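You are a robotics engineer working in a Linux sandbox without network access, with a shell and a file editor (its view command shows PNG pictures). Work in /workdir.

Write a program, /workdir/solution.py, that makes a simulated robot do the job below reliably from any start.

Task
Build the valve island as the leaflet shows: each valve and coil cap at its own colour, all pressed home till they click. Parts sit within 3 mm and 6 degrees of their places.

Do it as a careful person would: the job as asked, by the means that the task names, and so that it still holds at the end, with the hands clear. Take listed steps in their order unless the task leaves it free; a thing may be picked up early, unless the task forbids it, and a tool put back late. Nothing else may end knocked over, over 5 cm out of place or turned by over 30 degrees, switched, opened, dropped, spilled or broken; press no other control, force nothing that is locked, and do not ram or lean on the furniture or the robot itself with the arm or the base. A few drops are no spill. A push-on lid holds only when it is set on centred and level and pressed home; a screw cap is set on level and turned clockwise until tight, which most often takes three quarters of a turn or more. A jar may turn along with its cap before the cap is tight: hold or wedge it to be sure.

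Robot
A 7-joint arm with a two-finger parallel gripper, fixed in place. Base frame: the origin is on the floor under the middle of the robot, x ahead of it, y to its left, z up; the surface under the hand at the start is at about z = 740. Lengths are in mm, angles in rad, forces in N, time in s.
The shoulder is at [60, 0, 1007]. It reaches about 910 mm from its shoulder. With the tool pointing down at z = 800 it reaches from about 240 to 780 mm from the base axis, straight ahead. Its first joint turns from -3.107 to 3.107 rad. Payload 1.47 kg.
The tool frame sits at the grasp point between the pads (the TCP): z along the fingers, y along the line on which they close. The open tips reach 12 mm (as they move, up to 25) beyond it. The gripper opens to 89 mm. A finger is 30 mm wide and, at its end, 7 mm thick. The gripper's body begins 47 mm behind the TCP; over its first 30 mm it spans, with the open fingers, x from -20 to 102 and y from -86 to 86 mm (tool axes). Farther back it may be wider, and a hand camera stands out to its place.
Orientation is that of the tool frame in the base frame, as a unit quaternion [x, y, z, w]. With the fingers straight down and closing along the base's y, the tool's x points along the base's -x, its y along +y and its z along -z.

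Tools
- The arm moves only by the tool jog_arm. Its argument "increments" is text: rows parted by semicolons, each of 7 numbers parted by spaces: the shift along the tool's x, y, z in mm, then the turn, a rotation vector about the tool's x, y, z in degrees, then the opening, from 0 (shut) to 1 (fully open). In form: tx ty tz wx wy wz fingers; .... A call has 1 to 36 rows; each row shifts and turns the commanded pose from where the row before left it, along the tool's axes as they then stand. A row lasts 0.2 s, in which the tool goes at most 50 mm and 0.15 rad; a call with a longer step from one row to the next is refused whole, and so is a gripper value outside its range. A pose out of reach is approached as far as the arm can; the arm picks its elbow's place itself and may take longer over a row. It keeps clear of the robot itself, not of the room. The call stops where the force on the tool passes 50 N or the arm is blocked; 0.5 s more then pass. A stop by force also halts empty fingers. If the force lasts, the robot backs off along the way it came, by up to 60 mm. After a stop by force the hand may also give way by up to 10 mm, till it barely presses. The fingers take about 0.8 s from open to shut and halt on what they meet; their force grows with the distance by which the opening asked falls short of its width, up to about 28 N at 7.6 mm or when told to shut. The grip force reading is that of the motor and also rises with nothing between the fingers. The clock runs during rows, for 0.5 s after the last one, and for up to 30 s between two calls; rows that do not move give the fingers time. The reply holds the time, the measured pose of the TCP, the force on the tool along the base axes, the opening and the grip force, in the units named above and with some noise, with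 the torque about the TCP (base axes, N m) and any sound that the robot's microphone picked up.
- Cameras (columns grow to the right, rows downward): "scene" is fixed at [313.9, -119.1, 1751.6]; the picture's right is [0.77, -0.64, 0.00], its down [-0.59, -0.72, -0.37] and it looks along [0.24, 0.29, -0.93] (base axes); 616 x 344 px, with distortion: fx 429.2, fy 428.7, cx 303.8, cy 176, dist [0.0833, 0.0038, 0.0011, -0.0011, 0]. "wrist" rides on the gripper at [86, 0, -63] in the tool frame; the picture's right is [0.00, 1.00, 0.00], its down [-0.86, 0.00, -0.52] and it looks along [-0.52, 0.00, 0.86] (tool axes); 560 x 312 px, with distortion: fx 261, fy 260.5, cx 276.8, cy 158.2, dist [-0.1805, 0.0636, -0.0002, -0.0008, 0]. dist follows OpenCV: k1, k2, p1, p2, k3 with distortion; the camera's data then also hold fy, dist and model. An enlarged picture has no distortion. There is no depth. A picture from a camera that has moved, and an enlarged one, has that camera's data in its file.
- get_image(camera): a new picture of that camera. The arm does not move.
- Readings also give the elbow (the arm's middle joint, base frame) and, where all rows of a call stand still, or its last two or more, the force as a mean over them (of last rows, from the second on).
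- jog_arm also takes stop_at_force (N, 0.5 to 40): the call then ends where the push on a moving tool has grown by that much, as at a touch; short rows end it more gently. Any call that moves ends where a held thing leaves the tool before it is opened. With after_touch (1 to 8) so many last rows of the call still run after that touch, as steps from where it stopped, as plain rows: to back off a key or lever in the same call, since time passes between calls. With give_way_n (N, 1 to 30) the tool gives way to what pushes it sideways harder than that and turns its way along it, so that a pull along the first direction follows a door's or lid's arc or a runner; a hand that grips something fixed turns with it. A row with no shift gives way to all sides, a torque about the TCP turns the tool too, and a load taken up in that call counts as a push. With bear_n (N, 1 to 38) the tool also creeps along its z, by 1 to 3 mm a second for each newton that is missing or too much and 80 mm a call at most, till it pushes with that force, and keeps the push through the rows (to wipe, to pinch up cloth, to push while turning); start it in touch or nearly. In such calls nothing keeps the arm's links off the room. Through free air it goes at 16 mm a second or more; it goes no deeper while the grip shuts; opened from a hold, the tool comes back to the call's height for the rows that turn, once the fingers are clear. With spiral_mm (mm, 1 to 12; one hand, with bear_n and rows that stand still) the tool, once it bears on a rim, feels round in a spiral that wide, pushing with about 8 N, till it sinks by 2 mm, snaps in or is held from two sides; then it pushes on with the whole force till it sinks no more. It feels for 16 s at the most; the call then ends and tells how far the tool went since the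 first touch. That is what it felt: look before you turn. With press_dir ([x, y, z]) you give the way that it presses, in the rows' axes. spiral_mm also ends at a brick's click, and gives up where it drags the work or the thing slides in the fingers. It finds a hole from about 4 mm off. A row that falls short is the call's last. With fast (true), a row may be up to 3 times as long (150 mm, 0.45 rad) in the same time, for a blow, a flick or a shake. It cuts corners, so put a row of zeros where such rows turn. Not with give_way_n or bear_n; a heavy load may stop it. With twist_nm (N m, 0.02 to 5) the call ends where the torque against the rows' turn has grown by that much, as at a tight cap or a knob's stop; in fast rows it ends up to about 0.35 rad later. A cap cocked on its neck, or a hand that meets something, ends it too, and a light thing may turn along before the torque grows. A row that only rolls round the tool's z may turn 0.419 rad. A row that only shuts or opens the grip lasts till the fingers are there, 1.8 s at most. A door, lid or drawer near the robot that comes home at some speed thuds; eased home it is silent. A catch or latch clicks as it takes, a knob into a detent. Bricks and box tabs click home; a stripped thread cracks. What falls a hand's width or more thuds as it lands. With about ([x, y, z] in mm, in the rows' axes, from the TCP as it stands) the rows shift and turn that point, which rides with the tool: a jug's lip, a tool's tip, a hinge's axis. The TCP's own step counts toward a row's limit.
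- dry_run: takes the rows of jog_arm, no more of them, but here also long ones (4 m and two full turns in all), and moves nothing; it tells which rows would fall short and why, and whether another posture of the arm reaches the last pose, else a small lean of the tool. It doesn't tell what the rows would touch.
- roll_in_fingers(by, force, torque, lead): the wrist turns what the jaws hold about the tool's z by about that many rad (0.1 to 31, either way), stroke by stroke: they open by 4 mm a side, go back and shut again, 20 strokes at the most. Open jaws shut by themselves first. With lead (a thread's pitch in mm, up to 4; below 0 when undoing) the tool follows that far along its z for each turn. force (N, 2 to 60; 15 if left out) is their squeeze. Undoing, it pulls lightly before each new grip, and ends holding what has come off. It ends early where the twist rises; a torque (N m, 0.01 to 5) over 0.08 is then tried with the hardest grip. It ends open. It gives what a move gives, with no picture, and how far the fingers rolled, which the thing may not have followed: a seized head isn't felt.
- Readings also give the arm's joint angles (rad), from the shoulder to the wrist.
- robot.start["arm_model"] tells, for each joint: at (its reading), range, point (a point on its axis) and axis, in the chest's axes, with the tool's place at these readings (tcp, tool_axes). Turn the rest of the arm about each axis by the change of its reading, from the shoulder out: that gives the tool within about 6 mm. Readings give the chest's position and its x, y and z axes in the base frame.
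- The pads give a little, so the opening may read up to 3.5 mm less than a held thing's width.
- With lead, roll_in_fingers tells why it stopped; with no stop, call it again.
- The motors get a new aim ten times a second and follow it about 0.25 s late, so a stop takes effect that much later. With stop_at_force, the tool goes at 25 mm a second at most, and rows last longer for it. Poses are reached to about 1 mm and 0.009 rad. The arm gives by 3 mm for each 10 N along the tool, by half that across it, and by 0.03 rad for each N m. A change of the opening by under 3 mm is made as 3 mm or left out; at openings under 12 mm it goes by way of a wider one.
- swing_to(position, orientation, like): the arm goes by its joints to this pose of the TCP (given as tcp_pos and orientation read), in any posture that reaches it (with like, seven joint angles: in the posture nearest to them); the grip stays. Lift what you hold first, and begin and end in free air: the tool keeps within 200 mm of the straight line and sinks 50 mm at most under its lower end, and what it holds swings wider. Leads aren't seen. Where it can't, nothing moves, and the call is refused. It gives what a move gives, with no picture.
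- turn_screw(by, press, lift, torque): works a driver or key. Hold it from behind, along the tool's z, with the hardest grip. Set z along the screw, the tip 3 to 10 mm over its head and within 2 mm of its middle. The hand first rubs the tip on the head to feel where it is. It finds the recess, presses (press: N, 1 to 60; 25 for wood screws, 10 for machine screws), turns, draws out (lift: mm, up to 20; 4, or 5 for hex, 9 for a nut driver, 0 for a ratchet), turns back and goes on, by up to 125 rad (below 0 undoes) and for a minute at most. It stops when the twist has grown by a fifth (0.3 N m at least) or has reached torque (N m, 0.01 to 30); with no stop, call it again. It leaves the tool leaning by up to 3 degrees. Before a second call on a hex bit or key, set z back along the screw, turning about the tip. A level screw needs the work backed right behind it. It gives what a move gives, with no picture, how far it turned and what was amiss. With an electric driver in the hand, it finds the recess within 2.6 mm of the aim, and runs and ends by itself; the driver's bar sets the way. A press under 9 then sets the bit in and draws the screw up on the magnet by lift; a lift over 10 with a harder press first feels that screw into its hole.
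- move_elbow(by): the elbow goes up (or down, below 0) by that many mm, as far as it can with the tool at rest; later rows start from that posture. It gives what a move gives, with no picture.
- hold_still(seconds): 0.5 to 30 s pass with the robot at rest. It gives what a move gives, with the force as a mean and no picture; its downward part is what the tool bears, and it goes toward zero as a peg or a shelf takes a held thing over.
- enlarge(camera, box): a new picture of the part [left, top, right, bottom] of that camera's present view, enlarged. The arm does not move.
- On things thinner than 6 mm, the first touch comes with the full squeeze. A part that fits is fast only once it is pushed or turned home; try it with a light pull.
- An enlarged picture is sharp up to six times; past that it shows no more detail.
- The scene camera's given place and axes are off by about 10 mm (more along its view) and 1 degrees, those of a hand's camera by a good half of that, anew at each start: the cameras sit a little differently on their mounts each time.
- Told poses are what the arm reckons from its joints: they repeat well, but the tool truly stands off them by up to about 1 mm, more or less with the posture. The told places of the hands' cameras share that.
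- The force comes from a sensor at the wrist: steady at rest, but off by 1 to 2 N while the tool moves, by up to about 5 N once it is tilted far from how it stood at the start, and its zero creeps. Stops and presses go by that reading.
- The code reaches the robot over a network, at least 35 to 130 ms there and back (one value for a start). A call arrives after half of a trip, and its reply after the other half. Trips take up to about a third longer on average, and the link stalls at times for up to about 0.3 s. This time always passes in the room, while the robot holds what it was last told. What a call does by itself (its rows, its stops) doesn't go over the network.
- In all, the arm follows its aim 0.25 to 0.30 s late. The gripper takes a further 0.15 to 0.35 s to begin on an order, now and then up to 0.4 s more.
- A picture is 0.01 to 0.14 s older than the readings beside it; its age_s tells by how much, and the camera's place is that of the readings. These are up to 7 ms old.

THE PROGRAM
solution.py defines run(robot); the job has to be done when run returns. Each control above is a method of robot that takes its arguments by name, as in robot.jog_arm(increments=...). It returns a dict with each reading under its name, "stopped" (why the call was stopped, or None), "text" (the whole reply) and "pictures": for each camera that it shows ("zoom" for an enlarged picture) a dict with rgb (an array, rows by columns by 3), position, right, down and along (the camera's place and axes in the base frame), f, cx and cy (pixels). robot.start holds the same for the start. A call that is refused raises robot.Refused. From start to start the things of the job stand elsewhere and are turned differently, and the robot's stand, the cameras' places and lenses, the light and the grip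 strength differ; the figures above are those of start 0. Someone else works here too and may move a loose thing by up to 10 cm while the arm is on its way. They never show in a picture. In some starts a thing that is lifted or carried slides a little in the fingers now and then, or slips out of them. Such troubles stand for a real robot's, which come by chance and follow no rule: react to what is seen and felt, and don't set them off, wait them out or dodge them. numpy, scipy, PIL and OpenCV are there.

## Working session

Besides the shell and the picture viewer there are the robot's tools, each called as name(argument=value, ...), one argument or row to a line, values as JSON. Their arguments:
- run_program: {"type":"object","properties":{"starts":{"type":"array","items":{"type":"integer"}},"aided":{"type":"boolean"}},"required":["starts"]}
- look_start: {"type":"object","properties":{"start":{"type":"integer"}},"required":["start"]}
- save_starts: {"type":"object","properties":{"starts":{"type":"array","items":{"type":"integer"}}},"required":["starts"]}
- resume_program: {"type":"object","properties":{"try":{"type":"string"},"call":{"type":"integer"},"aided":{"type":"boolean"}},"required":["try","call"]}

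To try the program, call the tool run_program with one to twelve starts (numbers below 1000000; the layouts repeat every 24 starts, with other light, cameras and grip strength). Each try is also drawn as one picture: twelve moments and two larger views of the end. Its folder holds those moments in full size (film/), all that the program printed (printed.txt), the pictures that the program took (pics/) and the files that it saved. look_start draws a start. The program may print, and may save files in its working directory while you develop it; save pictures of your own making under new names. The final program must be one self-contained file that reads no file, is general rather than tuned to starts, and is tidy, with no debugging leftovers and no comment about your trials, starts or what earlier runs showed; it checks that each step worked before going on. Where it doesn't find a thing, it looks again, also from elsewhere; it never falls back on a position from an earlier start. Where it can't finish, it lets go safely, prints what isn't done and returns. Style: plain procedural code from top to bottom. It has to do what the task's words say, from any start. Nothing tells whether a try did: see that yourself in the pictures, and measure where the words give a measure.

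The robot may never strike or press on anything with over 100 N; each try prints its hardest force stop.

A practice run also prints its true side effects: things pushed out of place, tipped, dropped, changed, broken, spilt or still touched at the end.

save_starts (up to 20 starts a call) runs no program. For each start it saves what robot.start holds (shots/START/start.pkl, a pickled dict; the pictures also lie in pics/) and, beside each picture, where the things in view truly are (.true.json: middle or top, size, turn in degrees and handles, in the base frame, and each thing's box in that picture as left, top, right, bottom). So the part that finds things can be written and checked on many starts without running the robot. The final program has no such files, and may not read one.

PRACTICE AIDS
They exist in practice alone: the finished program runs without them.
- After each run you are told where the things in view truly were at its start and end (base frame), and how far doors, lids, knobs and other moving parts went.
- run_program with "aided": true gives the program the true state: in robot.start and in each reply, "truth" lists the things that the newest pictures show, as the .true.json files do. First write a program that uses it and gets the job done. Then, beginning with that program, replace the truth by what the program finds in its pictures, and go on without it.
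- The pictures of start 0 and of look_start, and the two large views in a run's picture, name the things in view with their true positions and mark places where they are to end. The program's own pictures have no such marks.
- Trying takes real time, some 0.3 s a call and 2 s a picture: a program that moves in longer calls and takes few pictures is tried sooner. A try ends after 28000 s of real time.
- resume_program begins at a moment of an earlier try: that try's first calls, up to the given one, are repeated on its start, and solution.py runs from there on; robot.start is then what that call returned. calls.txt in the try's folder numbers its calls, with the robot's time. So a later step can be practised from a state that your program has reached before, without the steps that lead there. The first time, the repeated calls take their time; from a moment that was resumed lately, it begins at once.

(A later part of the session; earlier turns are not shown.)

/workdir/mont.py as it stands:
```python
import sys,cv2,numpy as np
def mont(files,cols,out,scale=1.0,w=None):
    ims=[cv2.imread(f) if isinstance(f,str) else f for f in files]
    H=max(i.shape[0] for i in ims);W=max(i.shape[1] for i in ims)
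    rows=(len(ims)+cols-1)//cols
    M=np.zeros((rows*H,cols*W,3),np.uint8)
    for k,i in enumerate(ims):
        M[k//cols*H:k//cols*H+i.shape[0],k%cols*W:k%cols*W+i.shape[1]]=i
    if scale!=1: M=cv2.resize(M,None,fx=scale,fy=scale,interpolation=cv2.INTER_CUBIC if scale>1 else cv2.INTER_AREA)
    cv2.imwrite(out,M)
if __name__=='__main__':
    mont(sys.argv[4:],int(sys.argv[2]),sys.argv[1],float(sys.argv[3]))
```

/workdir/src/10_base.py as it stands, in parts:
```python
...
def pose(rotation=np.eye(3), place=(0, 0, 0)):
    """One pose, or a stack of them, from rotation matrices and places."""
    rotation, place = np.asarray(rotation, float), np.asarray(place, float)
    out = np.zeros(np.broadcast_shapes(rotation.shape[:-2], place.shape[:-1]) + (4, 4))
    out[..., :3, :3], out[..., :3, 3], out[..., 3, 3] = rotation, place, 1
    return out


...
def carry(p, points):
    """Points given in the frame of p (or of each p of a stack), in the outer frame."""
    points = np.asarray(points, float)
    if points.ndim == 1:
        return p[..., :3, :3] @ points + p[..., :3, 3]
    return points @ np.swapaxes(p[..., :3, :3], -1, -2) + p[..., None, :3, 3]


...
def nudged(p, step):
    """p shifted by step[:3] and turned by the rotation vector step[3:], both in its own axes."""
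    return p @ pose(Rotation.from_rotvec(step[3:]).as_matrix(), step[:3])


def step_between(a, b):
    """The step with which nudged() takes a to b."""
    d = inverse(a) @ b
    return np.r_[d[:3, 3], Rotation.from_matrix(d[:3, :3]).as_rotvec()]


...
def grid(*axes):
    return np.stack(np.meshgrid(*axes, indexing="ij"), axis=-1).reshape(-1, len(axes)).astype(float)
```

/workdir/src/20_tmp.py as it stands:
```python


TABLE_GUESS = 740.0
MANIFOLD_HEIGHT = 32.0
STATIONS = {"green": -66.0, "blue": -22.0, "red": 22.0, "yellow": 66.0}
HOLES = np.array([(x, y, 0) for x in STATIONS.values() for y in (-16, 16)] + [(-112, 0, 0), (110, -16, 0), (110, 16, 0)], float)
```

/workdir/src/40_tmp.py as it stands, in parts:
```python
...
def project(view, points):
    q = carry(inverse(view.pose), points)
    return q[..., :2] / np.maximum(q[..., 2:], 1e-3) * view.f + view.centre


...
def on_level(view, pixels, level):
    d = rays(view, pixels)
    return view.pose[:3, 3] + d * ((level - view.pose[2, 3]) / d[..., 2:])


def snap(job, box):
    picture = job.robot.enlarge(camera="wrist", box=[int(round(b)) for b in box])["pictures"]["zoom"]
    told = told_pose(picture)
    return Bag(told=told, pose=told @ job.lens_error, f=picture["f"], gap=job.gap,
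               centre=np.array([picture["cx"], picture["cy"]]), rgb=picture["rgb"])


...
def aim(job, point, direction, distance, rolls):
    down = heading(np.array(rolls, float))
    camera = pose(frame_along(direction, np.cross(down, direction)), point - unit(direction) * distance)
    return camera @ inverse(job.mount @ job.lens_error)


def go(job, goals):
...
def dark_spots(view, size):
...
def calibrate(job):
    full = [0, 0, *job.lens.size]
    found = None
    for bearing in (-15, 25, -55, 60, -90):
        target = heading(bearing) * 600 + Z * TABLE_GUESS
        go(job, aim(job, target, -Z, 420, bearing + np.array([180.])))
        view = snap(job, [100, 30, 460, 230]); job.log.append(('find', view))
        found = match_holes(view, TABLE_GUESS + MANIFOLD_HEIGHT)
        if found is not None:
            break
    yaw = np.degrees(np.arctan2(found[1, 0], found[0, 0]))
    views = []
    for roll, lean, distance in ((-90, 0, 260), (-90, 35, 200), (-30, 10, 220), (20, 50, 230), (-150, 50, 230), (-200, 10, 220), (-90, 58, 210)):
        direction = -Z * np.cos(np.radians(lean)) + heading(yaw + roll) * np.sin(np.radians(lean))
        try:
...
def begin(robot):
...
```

```bash
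cd /workdir; cat runs/010_start0/calls.txt | tr '\n' ';'; python3 mont.py v/b.png 4 0.8 runs/010_start0/pics/*zoom.png
```

```text
1 3.7 s swing_to;2 3.7 s enlarge;3 5.5 s swing_to;4 5.5 s enlarge;5 7.1 s swing_to;6 7.1 s enlarge;7 8.9 s swing_to;8 8.9 s enlarge;9 11.4 s swing_to;10 11.5 s enlarge;11 13.3 s swing_to;12 13.4 s enlarge;13 16.6 s swing_to;14 16.7 s enlarge;15 19.2 s swing_to;16 19.3 s enlarge;17 21.5 s swing_to;18 21.6 s enlarge;19 23.2 s swing_to;20 23.2 s enlarge;21 24.7 s swing_to;22 24.7 s enlarge;23 26.5 s swing_to;24 26.6 s enlarge;25 29.0 s swing_to;26 29.0 s enlarge;27 29.1 s get_image;
```

View /workdir/runs/010_start0/film.png

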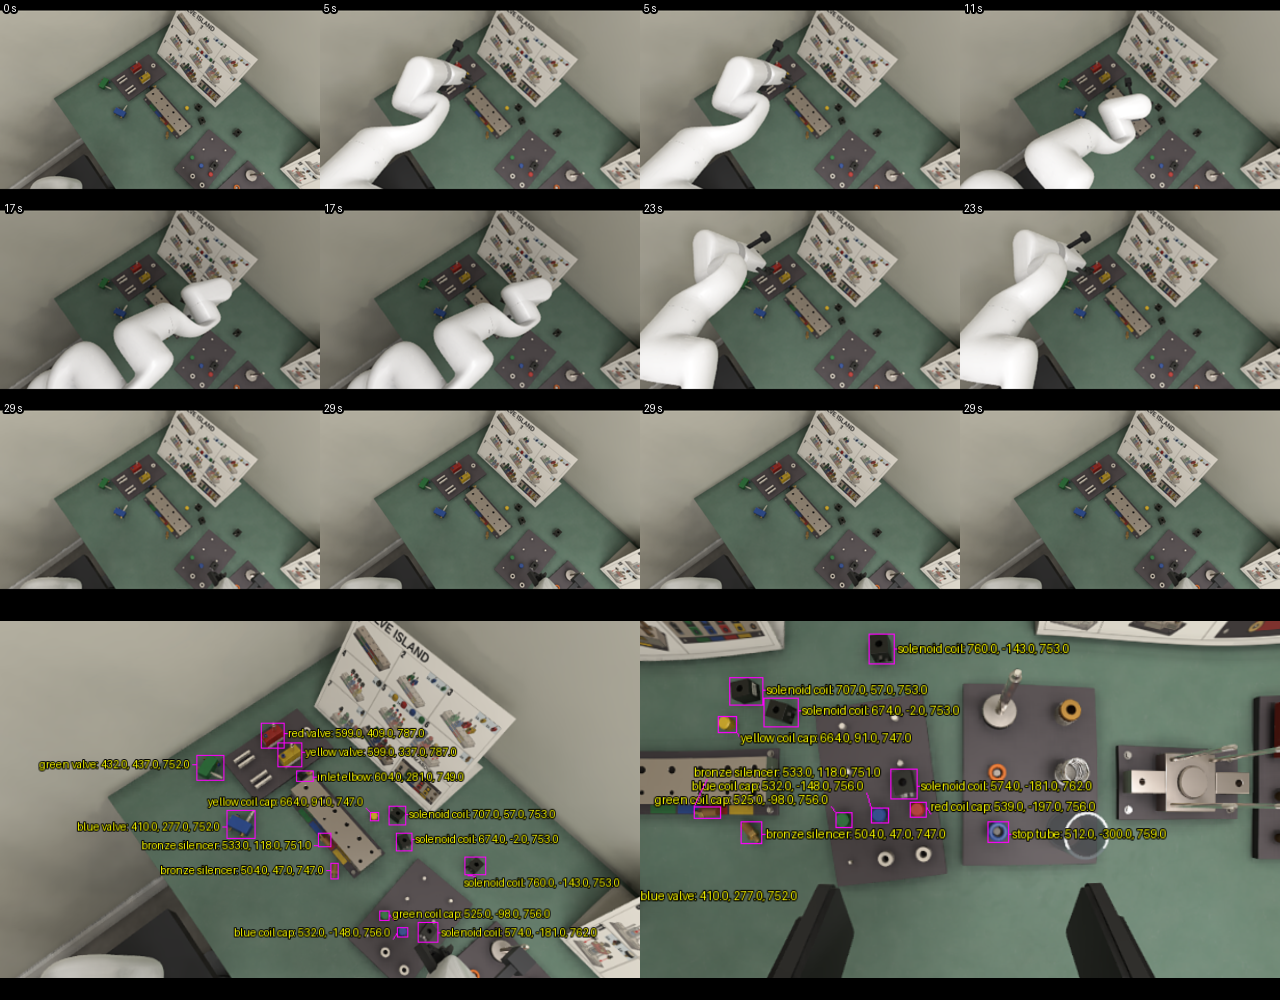

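View /workdir/v/b.png

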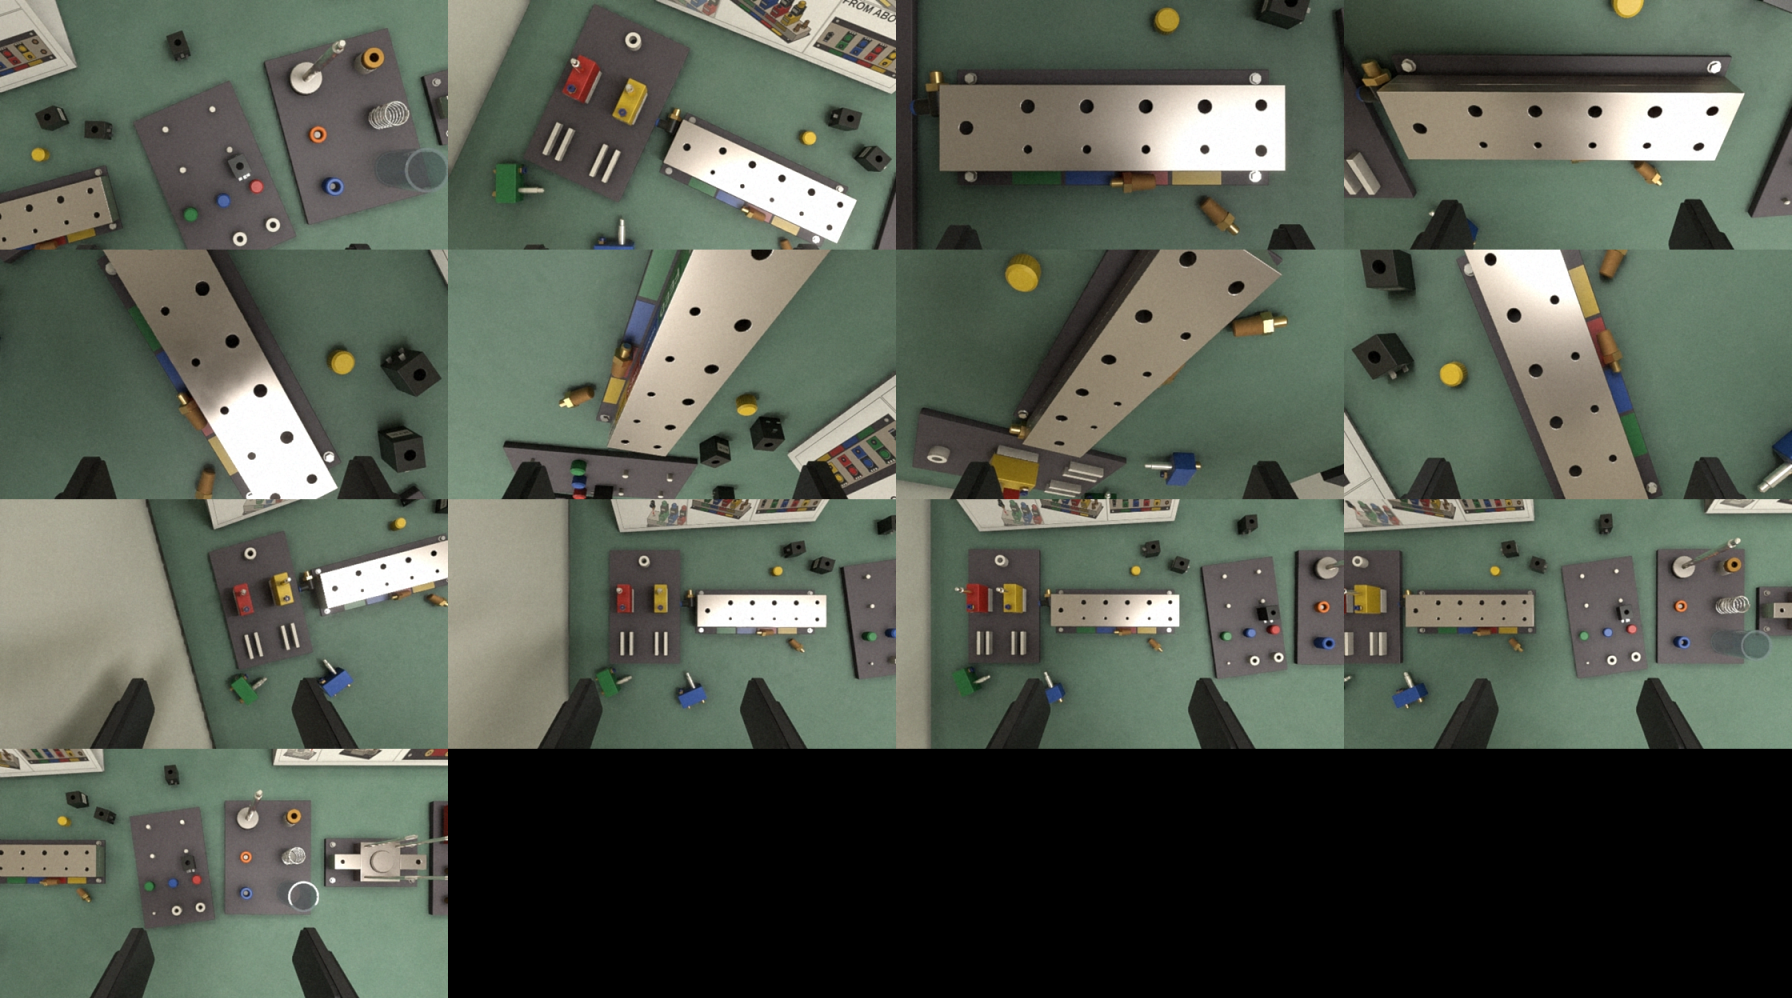

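```bash
cd /workdir; cat > /tmp/t.py <<'E'
import pickle,time
for f in ('10_base','20_tmp','30_arm','40_tmp'): exec(open(f'src/{f}.py').read())
for s in (0,1,4):
    D=pickle.load(open(f'runs/010_start{s}/log.pkl','rb'))
    views=[v for n,v in D['log'] if n=='cal']
    M=D['M']; pairs=[]
    for v in views:
        v.pose=v.told@D['err']; sp=dark_spots(v,int(18*v.f/200))
        d=np.linalg.norm(carry(M,HOLES)[:,None]-on_level(v,sp,M[2,3]),axis=2); k=np.flatnonzero(d.min(1)<5)
        pairs.append((k,sp[d.argmin(1)[k]]))
    def res(x):
        e=nudged(D['err'],x[:6]); m=nudged(M,np.r_[x[6:9],0,0,x[9]]); H=HOLES.copy(); H[:,:2]+=x[10:].reshape(-1,2)
        o=[]
        for v,(k,uv) in zip(views,pairs):
            v.pose=v.told@e; o.append((project(v,carry(m,H[k]))-uv).ravel())
        return np.concatenate(o+[x[10:26]*1.0])
    r=least_squares(res,np.zeros(32),loss='soft_l1')
    print((HOLES[:,:2]+r.x[10:].reshape(-1,2)).round(2).tolist(),np.std(r.fun).round(3)); print(nudged(M,np.r_[r.x[6:9],0,0,r.x[9]])[:3].round(3).tolist(),step_between(np.eye(4),nudged(D['err'],r.x[:6])).round(3))
    i=0
    for k,uv in pairs:
        print(r.fun[i:i+2*len(k)].reshape(-1,2).mean(0).round(2),end=''); i+=2*len(k)
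    print()
E
python3 /tmp/t.py
```

```text
[[-66.05, -16.01], [-66.14, 16.04], [-21.93, -16.04], [-22.03, 16.02], [22.0, -16.05], [22.02, 16.04], [66.04, -16.04], [66.08, 16.04], [-112.23, 0.09], [108.18, -16.93], [108.15, 17.04]] 0.195
[[0.001, 1.0, 0.0, 577.901], [-1.0, 0.001, 0.0, 131.005], [0.0, 0.0, 1.0, 771.679]] [-1.218e+00 -7.445e+00 -2.696e+00 -1.000e-03 -1.000e-03  2.000e-03]
[0.11 0.06][0.22 0.15][-0.04 -0.2 ][-0.05 -0.34][-0.08  0.21][-0.25  0.02]
[[-66.09, -16.05], [-66.11, 16.05], [-21.97, -16.05], [-22.0, 16.06], [22.07, -16.06], [22.06, 16.02], [65.99, -16.01], [66.04, 16.03], [-112.28, -0.05], [108.06, -16.97], [108.04, 17.05]] 0.219
[[-0.713, 0.701, 0.0, 641.991], [-0.701, -0.713, 0.0, -245.466], [0.0, 0.0, 1.0, 770.765]] [ 2.960e+00 -4.214e+00 -9.869e+00 -4.000e-03 -1.300e-02  1.500e-02]
[0.02 0.09][ 0.13 -0.08][-0.47 -0.15][0.28 0.25][ 0.01 -0.12]
[[-65.95, -16.05], [-66.01, 16.02], [-22.01, -16.0], [-22.01, 16.04], [22.02, -16.0], [21.99, 16.03], [65.97, -16.08], [66.02, 16.04], [-111.96, 0.1], [108.08, -17.03], [108.15, 17.05]] 0.161
[[-1.0, 0.0, 0.0, 330.881], [-0.0, -1.0, 0.0, -576.836], [0.0, 0.0, 1.0, 771.823]] [ 4.430e+00 -1.733e+00 -4.078e+00 -3.000e-03  6.000e-03 -6.000e-03]
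[-0.04  0.09][-0.06  0.18][ 0.05 -0.23][0.05 0.21][ 0.05 -0.28]
```

```bash
cd /workdir; sed -i 's/(110, -16, 0), (110, 16, 0)/(108, -17, 0), (108, 17, 0)/' src/20_tmp.py; cat > /tmp/main.py <<'E'

import pickle
def run(robot):
    job = begin(robot)
    calibrate(job)
    M = job.manifold
    yaw = np.degrees(np.arctan2(M[1, 0], M[0, 0]))
    for x, y, lean in ((-200, -60, 0), (-200, 90, 0), (30, 90, 0),(260, 90, 0), (260, -60, 0), (30, -60, 0)):
        P = carry(M, [x, y, -32])
        try: go(job, aim(job, P, -Z, 420, [yaw - 90]))
        except Stuck: print('skip survey', x); continue
        job.log.append(('survey', snap(job, [0, 0, 560, 312])))
    pickle.dump(dict(log=job.log, M=M, err=job.lens_error, mount=job.mount), open('log.pkl', 'wb'))
E
sed -i 's/for bearing in (-15, 25, -55, 60, -90):/for bearing in (0, -35, -65, 20):/; s/-Z, 420, bearing/-Z, 460, bearing/; s/\[100, 30, 460, 230\]/[80, 10, 480, 233]/' src/40_tmp.py
cat src/10_base.py src/20_tmp.py src/30_arm.py src/40_tmp.py /tmp/main.py > solution.py
```

```text
(no output)
```

run_program(
  starts=[0,1,2,3,4,5,6,7,8,9,10,11],
)

```text
start 0: the program ran to its end; ended at 31 s after 26 calls; force stops 0; side effects: none; picture: runs/011_start0/film.png
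truly, at the start (base frame, mm): solenoid coil middle [674.0, -2.0, 753.0], turned 163.0 degrees; solenoid coil middle [574.0, -181.0, 762.0], turned 101.0 degrees; solenoid coil middle [707.0, 57.0, 753.0], turned 10.0 degrees; solenoid coil middle [760.0, -143.0, 753.0], turned 95.0 degrees; green valve middle [432.0, 437.0, 752.0], turned -67.0 degrees; green coil cap middle [525.0, -98.0, 756.0], turned -82.0 degrees; blue valve middle [410.0, 277.0, 752.0], turned 23.0 degrees; blue coil cap middle [532.0, -148.0, 756.0], turned -82.0 degrees; red valve middle [599.0, 409.0, 787.0], turned -90.0 degrees; red coil cap middle [539.0, -197.0, 756.0], turned -82.0 degrees; yellow valve middle [599.0, 337.0, 787.0], turned -90.0 degrees; yellow coil cap middle [664.0, 91.0, 747.0], turned 32.0 degrees; bronze silencer middle [504.0, 47.0, 747.0], turned 136.0 degrees; bronze silencer middle [533.0, 118.0, 751.0], turned 1.0 degrees; inlet elbow middle [604.0, 281.0, 749.0], turned -46.0 degrees; clear barrel middle [512.0, -393.0, 784.0], turned -90.0 degrees
truly, at the end (base frame, mm): solenoid coil middle [674.0, -2.0, 753.0], turned 163.0 degrees; solenoid coil middle [574.0, -181.0, 762.0], turned 101.0 degrees; solenoid coil middle [707.0, 57.0, 753.0], turned 10.0 degrees; solenoid coil middle [760.0, -143.0, 753.0], turned 95.0 degrees; green valve middle [432.0, 437.0, 752.0], turned -67.0 degrees; green coil cap middle [525.0, -98.0, 756.0], turned -82.0 degrees; blue valve middle [410.0, 277.0, 752.0], turned 23.0 degrees; blue coil cap middle [532.0, -148.0, 756.0], turned -82.0 degrees; red valve middle [599.0, 409.0, 787.0], turned -90.0 degrees; red coil cap middle [539.0, -197.0, 756.0], turned -82.0 degrees; yellow valve middle [599.0, 337.0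, 787.0], turned -90.0 degrees; yellow coil cap middle [664.0, 91.0, 747.0], turned 32.0 degrees; bronze silencer middle [504.0, 47.0, 747.0], turned 136.0 degrees; bronze silencer middle [533.0, 118.0, 751.0], turned 1.0 degrees; inlet elbow middle [604.0, 281.0, 749.0], turned -46.0 degrees; coil board middle [564.0, -143.0, 750.0], turned -82.0 degrees
holes 10.971702767170902
skip -90 58
cal [-1.5616, -7.5674, -2.269, -0.0014, 0.0006, -0.0016, -2.9919, 6.4084, -0.3043, 0.0031] [11, 11, 9, 8, 8, 9] 0.246
manifold [577.83 131.13 771.7 ] -89.75

start 1: the program ran to its end; ended at 27 s after 24 calls; force stops 0; side effects: none; picture: runs/011_start1/film.png
truly, at the start (base frame, mm): solenoid coil middle [577.0, -407.0, 762.0], turned 4.0 degrees; solenoid coil middle [505.0, -441.0, 762.0], turned -12.0 degrees; solenoid coil middle [582.0, -508.0, 752.0], turned 114.0 degrees; solenoid coil middle [511.0, -524.0, 762.0], turned -123.0 degrees; green valve middle [827.0, 58.0, 763.0], turned 42.0 degrees; green coil cap middle [463.0, -343.0, 756.0], turned -140.0 degrees; blue valve middle [699.0, -81.0, 752.0], turned -94.0 degrees; blue coil cap middle [465.0, -396.0, 756.0], turned -96.0 degrees; red valve middle [884.0, -41.0, 787.0], turned -127.0 degrees; red coil cap middle [428.0, -429.0, 756.0], turned 156.0 degrees; yellow valve middle [828.0, -137.0, 762.0], turned -127.0 degrees; yellow coil cap middle [474.0, -268.0, 749.0], turned -31.0 degrees; bronze silencer middle [502.0, -229.0, 747.0], turned -120.0 degrees; bronze silencer middle [331.0, -402.0, 747.0], turned -125.0 degrees; inlet elbow middle [531.0, -144.0, 749.0], turned 141.0 degrees; coil board middle [482.0, -403.0, 750.0], turned -137.0 degrees
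truly, at the end (base frame, mm): solenoid coil middle [577.0, -407.0, 762.0], turned 4.0 degrees; solenoid coil middle [505.0, -441.0, 762.0], turned -12.0 degrees; solenoid coil middle [582.0, -508.0, 752.0], turned 114.0 degrees; solenoid coil middle [511.0, -524.0, 762.0], turned -123.0 degrees; green valve middle [827.0, 58.0, 763.0], turned 42.0 degrees; green coil cap middle [463.0, -343.0, 756.0], turned -140.0 degrees; blue valve middle [699.0, -81.0, 752.0], turned -94.0 degrees; blue coil cap middle [465.0, -396.0, 756.0], turned -96.0 degrees; red valve middle [884.0, -41.0, 787.0], turned -127.0 degrees; red coil cap middle [428.0, -429.0, 756.0], turned 156.0 degrees; yellow valve middle [828.0, -137.0, 762.0], turned -127.0 degrees; yellow coil cap middle [474.0, -268.0, 749.0], turned -31.0 degrees; bronze silencer middle [502.0, -229.0, 747.0], turned -120.0 degrees; bronze silencer middle [331.0, -402.0, 747.0], turned -125.0 degrees; inlet elbow middle [531.0, -144.0, 749.0], turned 141.0 degrees; coil board middle [482.0, -403.0, 750.0], turned -137.0 degrees
holes 10.976741906467243
skip -200 10
skip -90 58
cal [3.2233, -4.362, -9.7904, -0.0042, -0.0136, 0.0171, 1.9006, 3.4707, -1.1216, -0.0193] [11, 11, 9, 8, 9] 0.18
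manifold [ 642.02 -245.55  770.88] -135.6

start 2: the program ran to its end; ended at 32 s after 26 calls; force stops 0; side effects: none; picture: runs/011_start2/film.png
truly, at the start (base frame, mm): solenoid coil middle [599.0, 24.0, 762.0], turned -85.0 degrees; solenoid coil middle [632.0, -52.0, 762.0], turned -178.0 degrees; solenoid coil middle [677.0, 253.0, 753.0], turned 120.0 degrees; solenoid coil middle [749.0, -28.0, 752.0], turned -36.0 degrees; green valve middle [346.0, 440.0, 760.0], turned -157.0 degrees; green coil cap middle [532.0, 168.0, 751.0], turned 103.0 degrees; blue valve middle [400.0, 334.0, 761.0], turned -110.0 degrees; blue coil cap middle [549.0, 36.0, 756.0], turned -118.0 degrees; red valve middle [521.0, 532.0, 762.0], turned 48.0 degrees; red coil cap middle [564.0, -105.0, 756.0], turned -137.0 degrees; yellow valve middle [549.0, 454.0, 761.0], turned 150.0 degrees; yellow coil cap middle [421.0, 85.0, 747.0], turned 176.0 degrees; bronze silencer middle [687.0, -17.0, 756.0], turned -127.0 degrees; bronze silencer middle [613.0, 95.0, 747.0], turned 95.0 degrees; inlet elbow middle [595.0, 550.0, 751.0], turned 101.0 degrees; clear barrel middle [512.0, -293.0, 784.0], turned -90.0 degrees
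truly, at the end (base frame, mm): solenoid coil middle [599.0, 24.0, 762.0], turned -85.0 degrees; solenoid coil middle [632.0, -52.0, 762.0], turned -178.0 degrees; solenoid coil middle [677.0, 253.0, 753.0], turned 120.0 degrees; solenoid coil middle [749.0, -28.0, 752.0], turned -36.0 degrees; green valve middle [346.0, 440.0, 760.0], turned -157.0 degrees; green coil cap middle [532.0, 168.0, 751.0], turned 103.0 degrees; blue valve middle [400.0, 334.0, 761.0], turned -110.0 degrees; blue coil cap middle [549.0, 36.0, 756.0], turned -118.0 degrees; red valve middle [521.0, 532.0, 762.0], turned 48.0 degrees; red coil cap middle [564.0, -105.0, 756.0], turned -137.0 degrees; yellow valve middle [549.0, 454.0, 761.0], turned 150.0 degrees; yellow coil cap middle [421.0, 85.0, 747.0], turned 176.0 degrees; bronze silencer middle [687.0, -17.0, 756.0], turned -127.0 degrees; bronze silencer middle [613.0, 95.0, 747.0], turned 95.0 degrees; inlet elbow middle [595.0, 550.0, 751.0], turned 101.0 degrees; valve board middle [476.0, 457.0, 750.0], turned -67.0 degrees
holes 10.983663976415144
skip -90 58
cal [1.0386, -1.3203, 17.0935, 0.0079, -0.0021, 0.005, 9.2937, 6.267, -0.4156, -0.0046] [11, 11, 8, 7, 8, 8] 0.173
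manifold [576.99 230.7  771.58] -90.15

start 3: the program ran to its end; ended at 30 s after 26 calls; force stops 0; side effects: none; picture: runs/011_start3/film.png
truly, at the start (base frame, mm): solenoid coil middle [617.0, -19.0, 762.0], turned -90.0 degrees; solenoid coil middle [630.0, -62.0, 762.0], turned -112.0 degrees; solenoid coil middle [679.0, -19.0, 762.0], turned -90.0 degrees; solenoid coil middle [647.0, -150.0, 757.0], turned 72.0 degrees; green valve middle [457.0, 465.0, 764.0], turned 107.0 degrees; green coil cap middle [456.0, 101.0, 747.0], turned 31.0 degrees; blue valve middle [494.0, 297.0, 752.0], turned 27.0 degrees; blue coil cap middle [532.0, -90.0, 756.0], turned -72.0 degrees; red valve middle [581.0, 505.0, 763.0], turned 106.0 degrees; red coil cap middle [516.0, -163.0, 747.0], turned 4.0 degrees; yellow valve middle [584.0, 407.0, 787.0], turned -73.0 degrees; yellow coil cap middle [348.0, 20.0, 747.0], turned -128.0 degrees; bronze silencer middle [716.0, 62.0, 747.0], turned -151.0 degrees; bronze silencer middle [506.0, 133.0, 747.0], turned 178.0 degrees; inlet elbow middle [522.0, 492.0, 758.0], turned 3.0 degrees; clear barrel middle [512.0, -343.0, 784.0], turned -90.0 degrees
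truly, at the end (base frame, mm): solenoid coil middle [617.0, -19.0, 762.0], turned -90.0 degrees; solenoid coil middle [630.0, -62.0, 762.0], turned -112.0 degrees; solenoid coil middle [679.0, -19.0, 762.0], turned -90.0 degrees; solenoid coil middle [647.0, -150.0, 757.0], turned 72.0 degrees; green valve middle [457.0, 465.0, 764.0], turned 107.0 degrees; green coil cap middle [456.0, 101.0, 747.0], turned 31.0 degrees; blue valve middle [494.0, 297.0, 752.0], turned 27.0 degrees; blue coil cap middle [532.0, -90.0, 756.0], turned -72.0 degrees; red valve middle [581.0, 505.0, 763.0], turned 106.0 degrees; red coil cap middle [516.0, -163.0, 747.0], turned 4.0 degrees; yellow valve middle [584.0, 407.0, 787.0], turned -73.0 degrees; yellow coil cap middle [348.0, 20.0, 747.0], turned -128.0 degrees; bronze silencer middle [716.0, 62.0, 747.0], turned -151.0 degrees; bronze silencer middle [506.0, 133.0, 747.0], turned 178.0 degrees; inlet elbow middle [522.0, 492.0, 758.0], turned 3.0 degrees; coil board middle [587.0, -55.0, 750.0], turned -90.0 degrees
holes 8.979016400626245
skip -90 58
cal [0.6661, -8.5573, 7.772, 0.0021, 0.0001, -0.0026, 3.9431, 9.9505, -0.407, 0.0017] [11, 11, 9, 8, 6, 8] 0.176
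manifold [576.57 180.72 771.59] -89.96

start 4: the program ran to its end; ended at 27 s after 24 calls; force stops 0; side effects: none; picture: runs/011_start4/film.png
truly, at the start (base frame, mm): solenoid coil middle [131.0, -617.0, 762.0], turned 180.0 degrees; solenoid coil middle [-14.0, -637.0, 753.0], turned -96.0 degrees; solenoid coil middle [210.0, -683.0, 753.0], turned 123.0 degrees; solenoid coil middle [36.0, -768.0, 753.0], turned 49.0 degrees; green valve middle [583.0, -362.0, 756.0], turned 84.0 degrees; green coil cap middle [145.0, -555.0, 756.0], turned 180.0 degrees; blue valve middle [484.0, -426.0, 758.0], turned 174.0 degrees; blue coil cap middle [95.0, -555.0, 756.0], turned 180.0 degrees; red valve middle [644.0, -500.0, 763.0], turned -6.0 degrees; red coil cap middle [-9.0, -417.0, 747.0], turned -3.0 degrees; yellow valve middle [526.0, -568.0, 761.0], turned 132.0 degrees; yellow coil cap middle [108.0, -454.0, 749.0], turned 0.0 degrees; bronze silencer middle [372.0, -497.0, 747.0], turned 92.0 degrees; bronze silencer middle [58.0, -594.0, 756.0], turned 104.0 degrees; inlet elbow middle [339.0, -468.0, 758.0], turned -122.0 degrees
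truly, at the end (base frame, mm): solenoid coil middle [131.0, -617.0, 762.0], turned 180.0 degrees; solenoid coil middle [-14.0, -637.0, 753.0], turned -96.0 degrees; solenoid coil middle [210.0, -683.0, 753.0], turned 123.0 degrees; solenoid coil middle [36.0, -768.0, 753.0], turned 49.0 degrees; green valve middle [583.0, -362.0, 756.0], turned 84.0 degrees; green coil cap middle [145.0, -555.0, 756.0], turned 180.0 degrees; blue valve middle [484.0, -426.0, 758.0], turned 174.0 degrees; blue coil cap middle [95.0, -555.0, 756.0], turned 180.0 degrees; red valve middle [644.0, -500.0, 763.0], turned -6.0 degrees; red coil cap middle [-9.0, -417.0, 747.0], turned -3.0 degrees; yellow valve middle [526.0, -568.0, 761.0], turned 132.0 degrees; yellow coil cap middle [108.0, -454.0, 749.0], turned 0.0 degrees; bronze silencer middle [372.0, -497.0, 747.0], turned 92.0 degrees; bronze silencer middle [58.0, -594.0, 756.0], turned 104.0 degrees; inlet elbow middle [339.0, -468.0, 758.0], turned -122.0 degrees; coil board middle [95.0, -587.0, 750.0], turned 180.0 degrees
holes 0
holes 10.985586152603512
skip -200 10
skip -90 58
cal [6.0301, -2.3319, -3.6669, -0.0042, -0.0004, 0.0057, 4.7312, 10.0392, -0.6472, -0.0043] [11, 11, 10, 7, 9] 0.254
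manifold [ 330.65 -577.07  771.35] 179.27
skip survey -200

start 5: the program ran to its end; ended at 30 s after 26 calls; force stops 0; side effects: none; picture: runs/011_start5/film.png
truly, at the start (base frame, mm): solenoid coil middle [595.0, -26.0, 762.0], turned -123.0 degrees; solenoid coil middle [603.0, -120.0, 762.0], turned -2.0 degrees; solenoid coil middle [717.0, 123.0, 753.0], turned -147.0 degrees; solenoid coil middle [649.0, -130.0, 762.0], turned -166.0 degrees; green valve middle [502.0, 516.0, 757.0], turned 91.0 degrees; green coil cap middle [555.0, -5.0, 756.0], turned -90.0 degrees; blue valve middle [423.0, 404.0, 752.0], turned 1.0 degrees; blue coil cap middle [555.0, -55.0, 756.0], turned -90.0 degrees; red valve middle [585.0, 513.0, 756.0], turned 34.0 degrees; red coil cap middle [445.0, -154.0, 747.0], turned 155.0 degrees; yellow valve middle [607.0, 387.0, 787.0], turned -88.0 degrees; yellow coil cap middle [386.0, -57.0, 747.0], turned 21.0 degrees; bronze silencer middle [484.0, 100.0, 747.0], turned 52.0 degrees; bronze silencer middle [437.0, 115.0, 747.0], turned 147.0 degrees; inlet elbow middle [706.0, 319.0, 758.0], turned 80.0 degrees; coil board middle [587.0, -55.0, 750.0], turned -90.0 degrees
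truly, at the end (base frame, mm): solenoid coil middle [595.0, -26.0, 762.0], turned -123.0 degrees; solenoid coil middle [603.0, -120.0, 762.0], turned -2.0 degrees; solenoid coil middle [717.0, 123.0, 753.0], turned -147.0 degrees; solenoid coil middle [649.0, -130.0, 762.0], turned -166.0 degrees; green valve middle [502.0, 516.0, 757.0], turned 91.0 degrees; green coil cap middle [555.0, -5.0, 756.0], turned -90.0 degrees; blue valve middle [423.0, 404.0, 752.0], turned 1.0 degrees; blue coil cap middle [555.0, -55.0, 756.0], turned -90.0 degrees; red valve middle [585.0, 513.0, 756.0], turned 34.0 degrees; red coil cap middle [445.0, -154.0, 747.0], turned 155.0 degrees; yellow valve middle [607.0, 387.0, 787.0], turned -88.0 degrees; yellow coil cap middle [386.0, -57.0, 747.0], turned 21.0 degrees; bronze silencer middle [484.0, 100.0, 747.0], turned 52.0 degrees; bronze silencer middle [437.0, 115.0, 747.0], turned 147.0 degrees; inlet elbow middle [706.0, 319.0, 758.0], turned 80.0 degrees; coil board middle [587.0, -55.0, 750.0], turned -90.0 degrees
holes 10.961538323825584
skip -90 58
cal [-6.5413, 1.705, -8.212, 0.0103, 0.0073, 0.0061, -6.3741, 1.6024, -0.1647, -0.0056] [11, 11, 10, 9, 10, 8] 0.369
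manifold [576.95 181.33 771.84] -90.42

start 6: the program ran to its end; ended at 32 s after 28 calls; force stops 0; side effects: none; picture: runs/011_start6/film.png
truly, at the start (base frame, mm): solenoid coil middle [423.0, -521.0, 762.0], turned -135.0 degrees; solenoid coil middle [340.0, -589.0, 762.0], turned -132.0 degrees; solenoid coil middle [563.0, -485.0, 753.0], turned -39.0 degrees; solenoid coil middle [416.0, -615.0, 762.0], turned -135.0 degrees; green valve middle [682.0, 17.0, 752.0], turned 147.0 degrees; green coil cap middle [424.0, -431.0, 750.0], turned -16.0 degrees; blue valve middle [600.0, -149.0, 761.0], turned -136.0 degrees; blue coil cap middle [371.0, -506.0, 756.0], turned 165.0 degrees; red valve middle [801.0, -135.0, 752.0], turned 100.0 degrees; red coil cap middle [318.0, -537.0, 756.0], turned -135.0 degrees; yellow valve middle [639.0, -211.0, 785.0], turned 22.0 degrees; yellow coil cap middle [350.0, -182.0, 747.0], turned 109.0 degrees; bronze silencer middle [471.0, -325.0, 747.0], turned -74.0 degrees; bronze silencer middle [358.0, -674.0, 747.0], turned 115.0 degrees; inlet elbow middle [493.0, -251.0, 749.0], turned 0.0 degrees; valve board middle [681.0, -149.0, 750.0], turned -140.0 degrees
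truly, at the end (base frame, mm): solenoid coil middle [423.0, -521.0, 762.0], turned -135.0 degrees; solenoid coil middle [340.0, -589.0, 762.0], turned -132.0 degrees; solenoid coil middle [563.0, -485.0, 753.0], turned -39.0 degrees; solenoid coil middle [416.0, -615.0, 762.0], turned -135.0 degrees; green valve middle [682.0, 17.0, 752.0], turned 147.0 degrees; green coil cap middle [424.0, -431.0, 750.0], turned -16.0 degrees; blue valve middle [600.0, -149.0, 761.0], turned -136.0 degrees; blue coil cap middle [371.0, -506.0, 756.0], turned 165.0 degrees; red valve middle [801.0, -135.0, 752.0], turned 100.0 degrees; red coil cap middle [318.0, -537.0, 756.0], turned -135.0 degrees; yellow valve middle [639.0, -211.0, 785.0], turned 22.0 degrees; yellow coil cap middle [350.0, -182.0, 747.0], turned 109.0 degrees; bronze silencer middle [471.0, -325.0, 747.0], turned -74.0 degrees; bronze silencer middle [358.0, -674.0, 747.0], turned 115.0 degrees; inlet elbow middle [493.0, -251.0, 749.0], turned 0.0 degrees; coil board middle [376.0, -525.0, 750.0], turned -135.0 degrees
holes 5.986902077346386
holes 10.979647210410953
skip -90 58
cal [0.5699, 3.189, 9.9072, 0.0085, -0.007, -0.0, -0.8933, -0.5927, -0.2117, -0.0019] [11, 11, 9, 7, 9, 8] 0.263
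manifold [ 535.95 -350.84  771.79] -135.12

start 7: the program ran to its end; ended at 29 s after 26 calls; force stops 0; side effects: none; picture: runs/011_start7/film.png
truly, at the start (base frame, mm): solenoid coil middle [716.0, 126.0, 753.0], turned 64.0 degrees; solenoid coil middle [619.0, -68.0, 762.0], turned 10.0 degrees; solenoid coil middle [699.0, 24.0, 757.0], turned -106.0 degrees; solenoid coil middle [771.0, -135.0, 753.0], turned 111.0 degrees; green valve middle [418.0, 442.0, 752.0], turned 170.0 degrees; green coil cap middle [550.0, -41.0, 756.0], turned -80.0 degrees; blue valve middle [450.0, 343.0, 753.0], turned -118.0 degrees; blue coil cap middle [576.0, -90.0, 756.0], turned -124.0 degrees; red valve middle [593.0, 518.0, 756.0], turned 90.0 degrees; red coil cap middle [567.0, -139.0, 756.0], turned -80.0 degrees; yellow valve middle [637.0, 359.0, 761.0], turned -109.0 degrees; yellow coil cap middle [522.0, 207.0, 749.0], turned -59.0 degrees; bronze silencer middle [418.0, 264.0, 747.0], turned -7.0 degrees; bronze silencer middle [406.0, 130.0, 747.0], turned -174.0 degrees; inlet elbow middle [659.0, 518.0, 758.0], turned -175.0 degrees; valve board middle [587.0, 423.0, 750.0], turned -90.0 degrees
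truly, at the end (base frame, mm): solenoid coil middle [716.0, 126.0, 753.0], turned 64.0 degrees; solenoid coil middle [619.0, -68.0, 762.0], turned 10.0 degrees; solenoid coil middle [699.0, 24.0, 757.0], turned -106.0 degrees; solenoid coil middle [771.0, -135.0, 753.0], turned 111.0 degrees; green valve middle [418.0, 442.0, 752.0], turned 170.0 degrees; green coil cap middle [550.0, -41.0, 756.0], turned -80.0 degrees; blue valve middle [450.0, 343.0, 753.0], turned -118.0 degrees; blue coil cap middle [576.0, -90.0, 756.0], turned -124.0 degrees; red valve middle [593.0, 518.0, 756.0], turned 90.0 degrees; red coil cap middle [567.0, -139.0, 756.0], turned -80.0 degrees; yellow valve middle [637.0, 359.0, 761.0], turned -109.0 degrees; yellow coil cap middle [522.0, 207.0, 749.0], turned -59.0 degrees; bronze silencer middle [418.0, 264.0, 747.0], turned -7.0 degrees; bronze silencer middle [406.0, 130.0, 747.0], turned -174.0 degrees; inlet elbow middle [659.0, 518.0, 758.0], turned -175.0 degrees; coil board middle [590.0, -85.0, 750.0], turned -80.0 degrees
holes 9.962022261416447
skip -90 58
cal [0.8252, -3.5969, -6.5445, 0.006, -0.0, 0.0135, -2.7703, 7.9116, -0.6812, -0.0149] [11, 11, 10, 9, 7, 9] 0.255
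manifold [576.54 180.4  771.32] -89.97

start 8: the program ran to its end; ended at 29 s after 26 calls; force stops 0; side effects: none; picture: runs/011_start8/film.png
truly, at the start (base frame, mm): solenoid coil middle [608.0, 65.0, 762.0], turned 90.0 degrees; solenoid coil middle [617.0, 9.0, 762.0], turned -90.0 degrees; solenoid coil middle [652.0, 149.0, 752.0], turned -128.0 degrees; solenoid coil middle [811.0, 57.0, 753.0], turned 27.0 degrees; green valve middle [469.0, 583.0, 762.0], turned 165.0 degrees; green coil cap middle [555.0, 95.0, 756.0], turned -90.0 degrees; blue valve middle [408.0, 524.0, 755.0], turned 165.0 degrees; blue coil cap middle [555.0, 45.0, 756.0], turned -90.0 degrees; red valve middle [585.0, 549.0, 764.0], turned 154.0 degrees; red coil cap middle [629.0, -58.0, 747.0], turned -152.0 degrees; yellow valve middle [571.0, 465.0, 766.0], turned -104.0 degrees; yellow coil cap middle [470.0, 231.0, 747.0], turned 146.0 degrees; bronze silencer middle [421.0, 219.0, 747.0], turned 147.0 degrees; bronze silencer middle [726.0, -65.0, 747.0], turned -106.0 degrees; inlet elbow middle [479.0, 314.0, 758.0], turned -118.0 degrees
truly, at the end (base frame, mm): solenoid coil middle [608.0, 65.0, 762.0], turned 90.0 degrees; solenoid coil middle [617.0, 9.0, 762.0], turned -90.0 degrees; solenoid coil middle [652.0, 149.0, 752.0], turned -128.0 degrees; solenoid coil middle [811.0, 57.0, 753.0], turned 27.0 degrees; green valve middle [469.0, 583.0, 762.0], turned 165.0 degrees; green coil cap middle [555.0, 95.0, 756.0], turned -90.0 degrees; blue valve middle [408.0, 524.0, 755.0], turned 165.0 degrees; blue coil cap middle [555.0, 45.0, 756.0], turned -90.0 degrees; red valve middle [585.0, 549.0, 764.0], turned 154.0 degrees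; red coil cap middle [629.0, -58.0, 747.0], turned -152.0 degrees; yellow valve middle [571.0, 465.0, 766.0], turned -104.0 degrees; yellow coil cap middle [470.0, 231.0, 747.0], turned 146.0 degrees; bronze silencer middle [421.0, 219.0, 747.0], turned 147.0 degrees; bronze silencer middle [726.0, -65.0, 747.0], turned -106.0 degrees; inlet elbow middle [479.0, 314.0, 758.0], turned -118.0 degrees; coil board middle [587.0, 45.0, 750.0], turned -90.0 degrees
holes 9.935971171260828
skip -90 58
cal [0.2383, 0.4694, -4.7064, -0.0022, -0.0102, -0.0104, -10.1164, -2.8492, -0.6926, 0.0105] [11, 11, 10, 9, 9, 8] 0.411
manifold [576.4  280.99 771.31] -89.57

start 9: the program ran to its end; ended at 31 s after 26 calls; force stops 0; side effects: none; picture: runs/011_start9/film.png
truly, at the start (base frame, mm): solenoid coil middle [617.0, -19.0, 762.0], turned -90.0 degrees; solenoid coil middle [594.0, -94.0, 762.0], turned -99.0 degrees; solenoid coil middle [715.0, 121.0, 753.0], turned 21.0 degrees; solenoid coil middle [708.0, -90.0, 762.0], turned -159.0 degrees; green valve middle [543.0, 521.0, 757.0], turned 89.0 degrees; green coil cap middle [555.0, -5.0, 756.0], turned -90.0 degrees; blue valve middle [418.0, 425.0, 752.0], turned -1.0 degrees; blue coil cap middle [547.0, -81.0, 756.0], turned 179.0 degrees; red valve middle [632.0, 522.0, 754.0], turned 89.0 degrees; red coil cap middle [547.0, -167.0, 747.0], turned 172.0 degrees; yellow valve middle [616.0, 383.0, 787.0], turned -91.0 degrees; yellow coil cap middle [410.0, 158.0, 747.0], turned -160.0 degrees; bronze silencer middle [515.0, 122.0, 747.0], turned -52.0 degrees; bronze silencer middle [448.0, -34.0, 747.0], turned 38.0 degrees; inlet elbow middle [462.0, 330.0, 749.0], turned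 94.0 degrees
truly, at the end (base frame, mm): solenoid coil middle [617.0, -19.0, 762.0], turned -90.0 degrees; solenoid coil middle [594.0, -94.0, 762.0], turned -99.0 degrees; solenoid coil middle [715.0, 121.0, 753.0], turned 21.0 degrees; solenoid coil middle [708.0, -90.0, 762.0], turned -159.0 degrees; green valve middle [543.0, 521.0, 757.0], turned 89.0 degrees; green coil cap middle [555.0, -5.0, 756.0], turned -90.0 degrees; blue valve middle [418.0, 425.0, 752.0], turned -1.0 degrees; blue coil cap middle [547.0, -81.0, 756.0], turned 179.0 degrees; red valve middle [632.0, 522.0, 754.0], turned 89.0 degrees; red coil cap middle [547.0, -167.0, 747.0], turned 172.0 degrees; yellow valve middle [616.0, 383.0, 787.0], turned -91.0 degrees; yellow coil cap middle [410.0, 158.0, 747.0], turned -160.0 degrees; bronze silencer middle [515.0, 122.0, 747.0], turned -52.0 degrees; bronze silencer middle [448.0, -34.0, 747.0], turned 38.0 degrees; inlet elbow middle [462.0, 330.0, 749.0], turned 94.0 degrees; coil board middle [587.0, -55.0, 750.0], turned -90.0 degrees
holes 10.946065538164122
skip -90 58
cal [4.632, 3.1503, 2.7586, -0.0011, -0.0153, -0.0062, -2.2853, -5.0667, -0.5817, 0.0085] [11, 11, 9, 7, 8, 8] 0.161
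manifold [577.04 181.32 771.42] -89.8

start 10: the program ran to its end; ended at 28 s after 24 calls; force stops 0; side effects: none; picture: runs/011_start10/film.png
truly, at the start (base frame, mm): solenoid coil middle [139.0, -639.0, 762.0], turned -120.0 degrees; solenoid coil middle [59.0, -617.0, 762.0], turned 180.0 degrees; solenoid coil middle [259.0, -676.0, 753.0], turned -161.0 degrees; solenoid coil middle [73.0, -665.0, 762.0], turned -37.0 degrees; green valve middle [556.0, -452.0, 760.0], turned 88.0 degrees; green coil cap middle [132.0, -533.0, 756.0], turned 153.0 degrees; blue valve middle [424.0, -489.0, 752.0], turned -84.0 degrees; blue coil cap middle [66.0, -411.0, 747.0], turned -10.0 degrees; red valve middle [549.0, -590.0, 771.0], turned -9.0 degrees; red coil cap middle [-17.0, -627.0, 747.0], turned 121.0 degrees; yellow valve middle [378.0, -646.0, 754.0], turned -90.0 degrees; yellow coil cap middle [145.0, -497.0, 756.0], turned 180.0 degrees; bronze silencer middle [191.0, -699.0, 747.0], turned -75.0 degrees; bronze silencer middle [100.0, -781.0, 747.0], turned -7.0 degrees; inlet elbow middle [502.0, -431.0, 749.0], turned -98.0 degrees; clear barrel middle [-193.0, -512.0, 784.0], turned -180.0 degrees
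truly, at the end (base frame, mm): solenoid coil middle [139.0, -639.0, 762.0], turned -120.0 degrees; solenoid coil middle [59.0, -617.0, 762.0], turned 180.0 degrees; solenoid coil middle [259.0, -676.0, 753.0], turned -161.0 degrees; solenoid coil middle [73.0, -665.0, 762.0], turned -37.0 degrees; green valve middle [556.0, -452.0, 760.0], turned 88.0 degrees; green coil cap middle [132.0, -533.0, 756.0], turned 153.0 degrees; blue valve middle [424.0, -489.0, 752.0], turned -84.0 degrees; blue coil cap middle [66.0, -411.0, 747.0], turned -10.0 degrees; red valve middle [549.0, -590.0, 771.0], turned -9.0 degrees; red coil cap middle [-17.0, -627.0, 747.0], turned 121.0 degrees; yellow valve middle [378.0, -646.0, 754.0], turned -90.0 degrees; yellow coil cap middle [145.0, -497.0, 756.0], turned 180.0 degrees; bronze silencer middle [191.0, -699.0, 747.0], turned -75.0 degrees; bronze silencer middle [100.0, -781.0, 747.0], turned -7.0 degrees; inlet elbow middle [502.0, -431.0, 749.0], turned -98.0 degrees; coil board middle [95.0, -587.0, 750.0], turned 180.0 degrees
holes 0
holes 8.975734478910821
skip -200 10
skip -90 58
cal [3.9358, -5.456, -6.778, 0.0011, 0.0, 0.0121, 1.2292, 10.7942, 0.2587, -0.0133] [11, 11, 10, 10, 7] 0.201
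manifold [ 330.17 -577.24  772.26] 179.27
skip survey -200

start 11: the program ran to its end; ended at 35 s after 28 calls; force stops 0; side effects: none; picture: runs/011_start11/film.png
truly, at the start (base frame, mm): solenoid coil middle [498.0, -492.0, 759.0], turned -10.0 degrees; solenoid coil middle [390.0, -554.0, 762.0], turned -141.0 degrees; solenoid coil middle [475.0, -590.0, 762.0], turned -155.0 degrees; solenoid coil middle [557.0, -648.0, 753.0], turned 93.0 degrees; green valve middle [615.0, -4.0, 758.0], turned 154.0 degrees; green coil cap middle [620.0, -410.0, 747.0], turned 67.0 degrees; blue valve middle [585.0, -96.0, 767.0], turned 165.0 degrees; blue coil cap middle [378.0, -503.0, 756.0], turned 80.0 degrees; red valve middle [810.0, -34.0, 752.0], turned -51.0 degrees; red coil cap middle [341.0, -514.0, 756.0], turned -141.0 degrees; yellow valve middle [741.0, -166.0, 761.0], turned 152.0 degrees; yellow coil cap middle [373.0, -380.0, 756.0], turned 52.0 degrees; bronze silencer middle [257.0, -375.0, 747.0], turned -168.0 degrees; bronze silencer middle [530.0, -225.0, 747.0], turned 154.0 degrees; inlet elbow middle [708.0, 2.0, 749.0], turned 71.0 degrees; valve board middle [719.0, -105.0, 750.0], turned -115.0 degrees
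truly, at the end (base frame, mm): solenoid coil middle [498.0, -492.0, 759.0], turned -10.0 degrees; solenoid coil middle [390.0, -554.0, 762.0], turned -141.0 degrees; solenoid coil middle [475.0, -590.0, 762.0], turned -155.0 degrees; solenoid coil middle [557.0, -648.0, 753.0], turned 93.0 degrees; green valve middle [615.0, -4.0, 758.0], turned 154.0 degrees; green coil cap middle [620.0, -410.0, 747.0], turned 67.0 degrees; blue valve middle [585.0, -96.0, 767.0], turned 165.0 degrees; blue coil cap middle [378.0, -503.0, 756.0], turned 80.0 degrees; red valve middle [810.0, -34.0, 752.0], turned -51.0 degrees; red coil cap middle [341.0, -514.0, 756.0], turned -141.0 degrees; yellow valve middle [741.0, -166.0, 761.0], turned 152.0 degrees; yellow coil cap middle [373.0, -380.0, 756.0], turned 52.0 degrees; bronze silencer middle [257.0, -375.0, 747.0], turned -168.0 degrees; bronze silencer middle [530.0, -225.0, 747.0], turned 154.0 degrees; inlet elbow middle [708.0, 2.0, 749.0], turned 71.0 degrees; coil board middle [400.0, -508.0, 750.0], turned -141.0 degrees
holes 7.98946458788085
holes 10.97595506167547
skip -90 58
cal [-4.4157, -2.4922, 3.334, 0.0, 0.0064, -0.0103, -2.5614, 1.2229, -0.3978, 0.0096] [11, 11, 9, 9, 8, 8] 0.18
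manifold [ 571.72 -315.88  771.6 ] -134.79
```

```bash
cd /workdir; cat > /tmp/t.py <<'E'
import pickle,time
from mont import mont
for f in ('10_base','20_tmp','30_arm','40_tmp'): exec(open(f'src/{f}.py').read())
ims=[]
for s in range(12):
    D=pickle.load(open(f'runs/011_start{s}/log.pkl','rb'))
    M=D['M']; xs=np.arange(-500,700,2.);ys=np.arange(340,-360,-2.)
    P=carry(M,np.c_[grid(ys,xs)[:,::-1],np.full(len(xs)*len(ys),-32)])
    best=np.full(len(P),1e9); out=np.zeros((len(P),3),np.uint8)
    for n,v in D['log']:
        if n!='survey': continue
        uv=project(v,P); d=np.linalg.norm(P-v.pose[:3,3],axis=1)
        ok=(uv[:,0]>0)&(uv[:,0]<559)&(uv[:,1]>0)&(uv[:,1]<311)
        d=d+1000*(uv[:,1]>215)
        m=ok&(d<best); best[m]=d[m]; out[m]=v.rgb[uv[m,1].round().astype(int),uv[m,0].round().astype(int),::-1]
    im=out.reshape(len(ys),len(xs),3).copy()
    for x in range(-400,700,200): cv2.line(im,((x+500)//2,0),((x+500)//2,350),(0,255,255),1)
    for y in (-200,0,200): cv2.line(im,(0,(340-y)//2),(600,(340-y)//2),(0,255,255),1)
    ims.append(im)
mont(ims,3,'v/a.png')
E
PYTHONPATH=. python3 /tmp/t.py
```

```text
Traceback (most recent call last):
  File "/tmp/t.py", line 2, in <module>
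    from mont import mont
  File "/workdir/mont.py", line 1, in <module>
    import sys,cv2,numpy as np
ModuleNotFoundError: No module named 'cv2'
```

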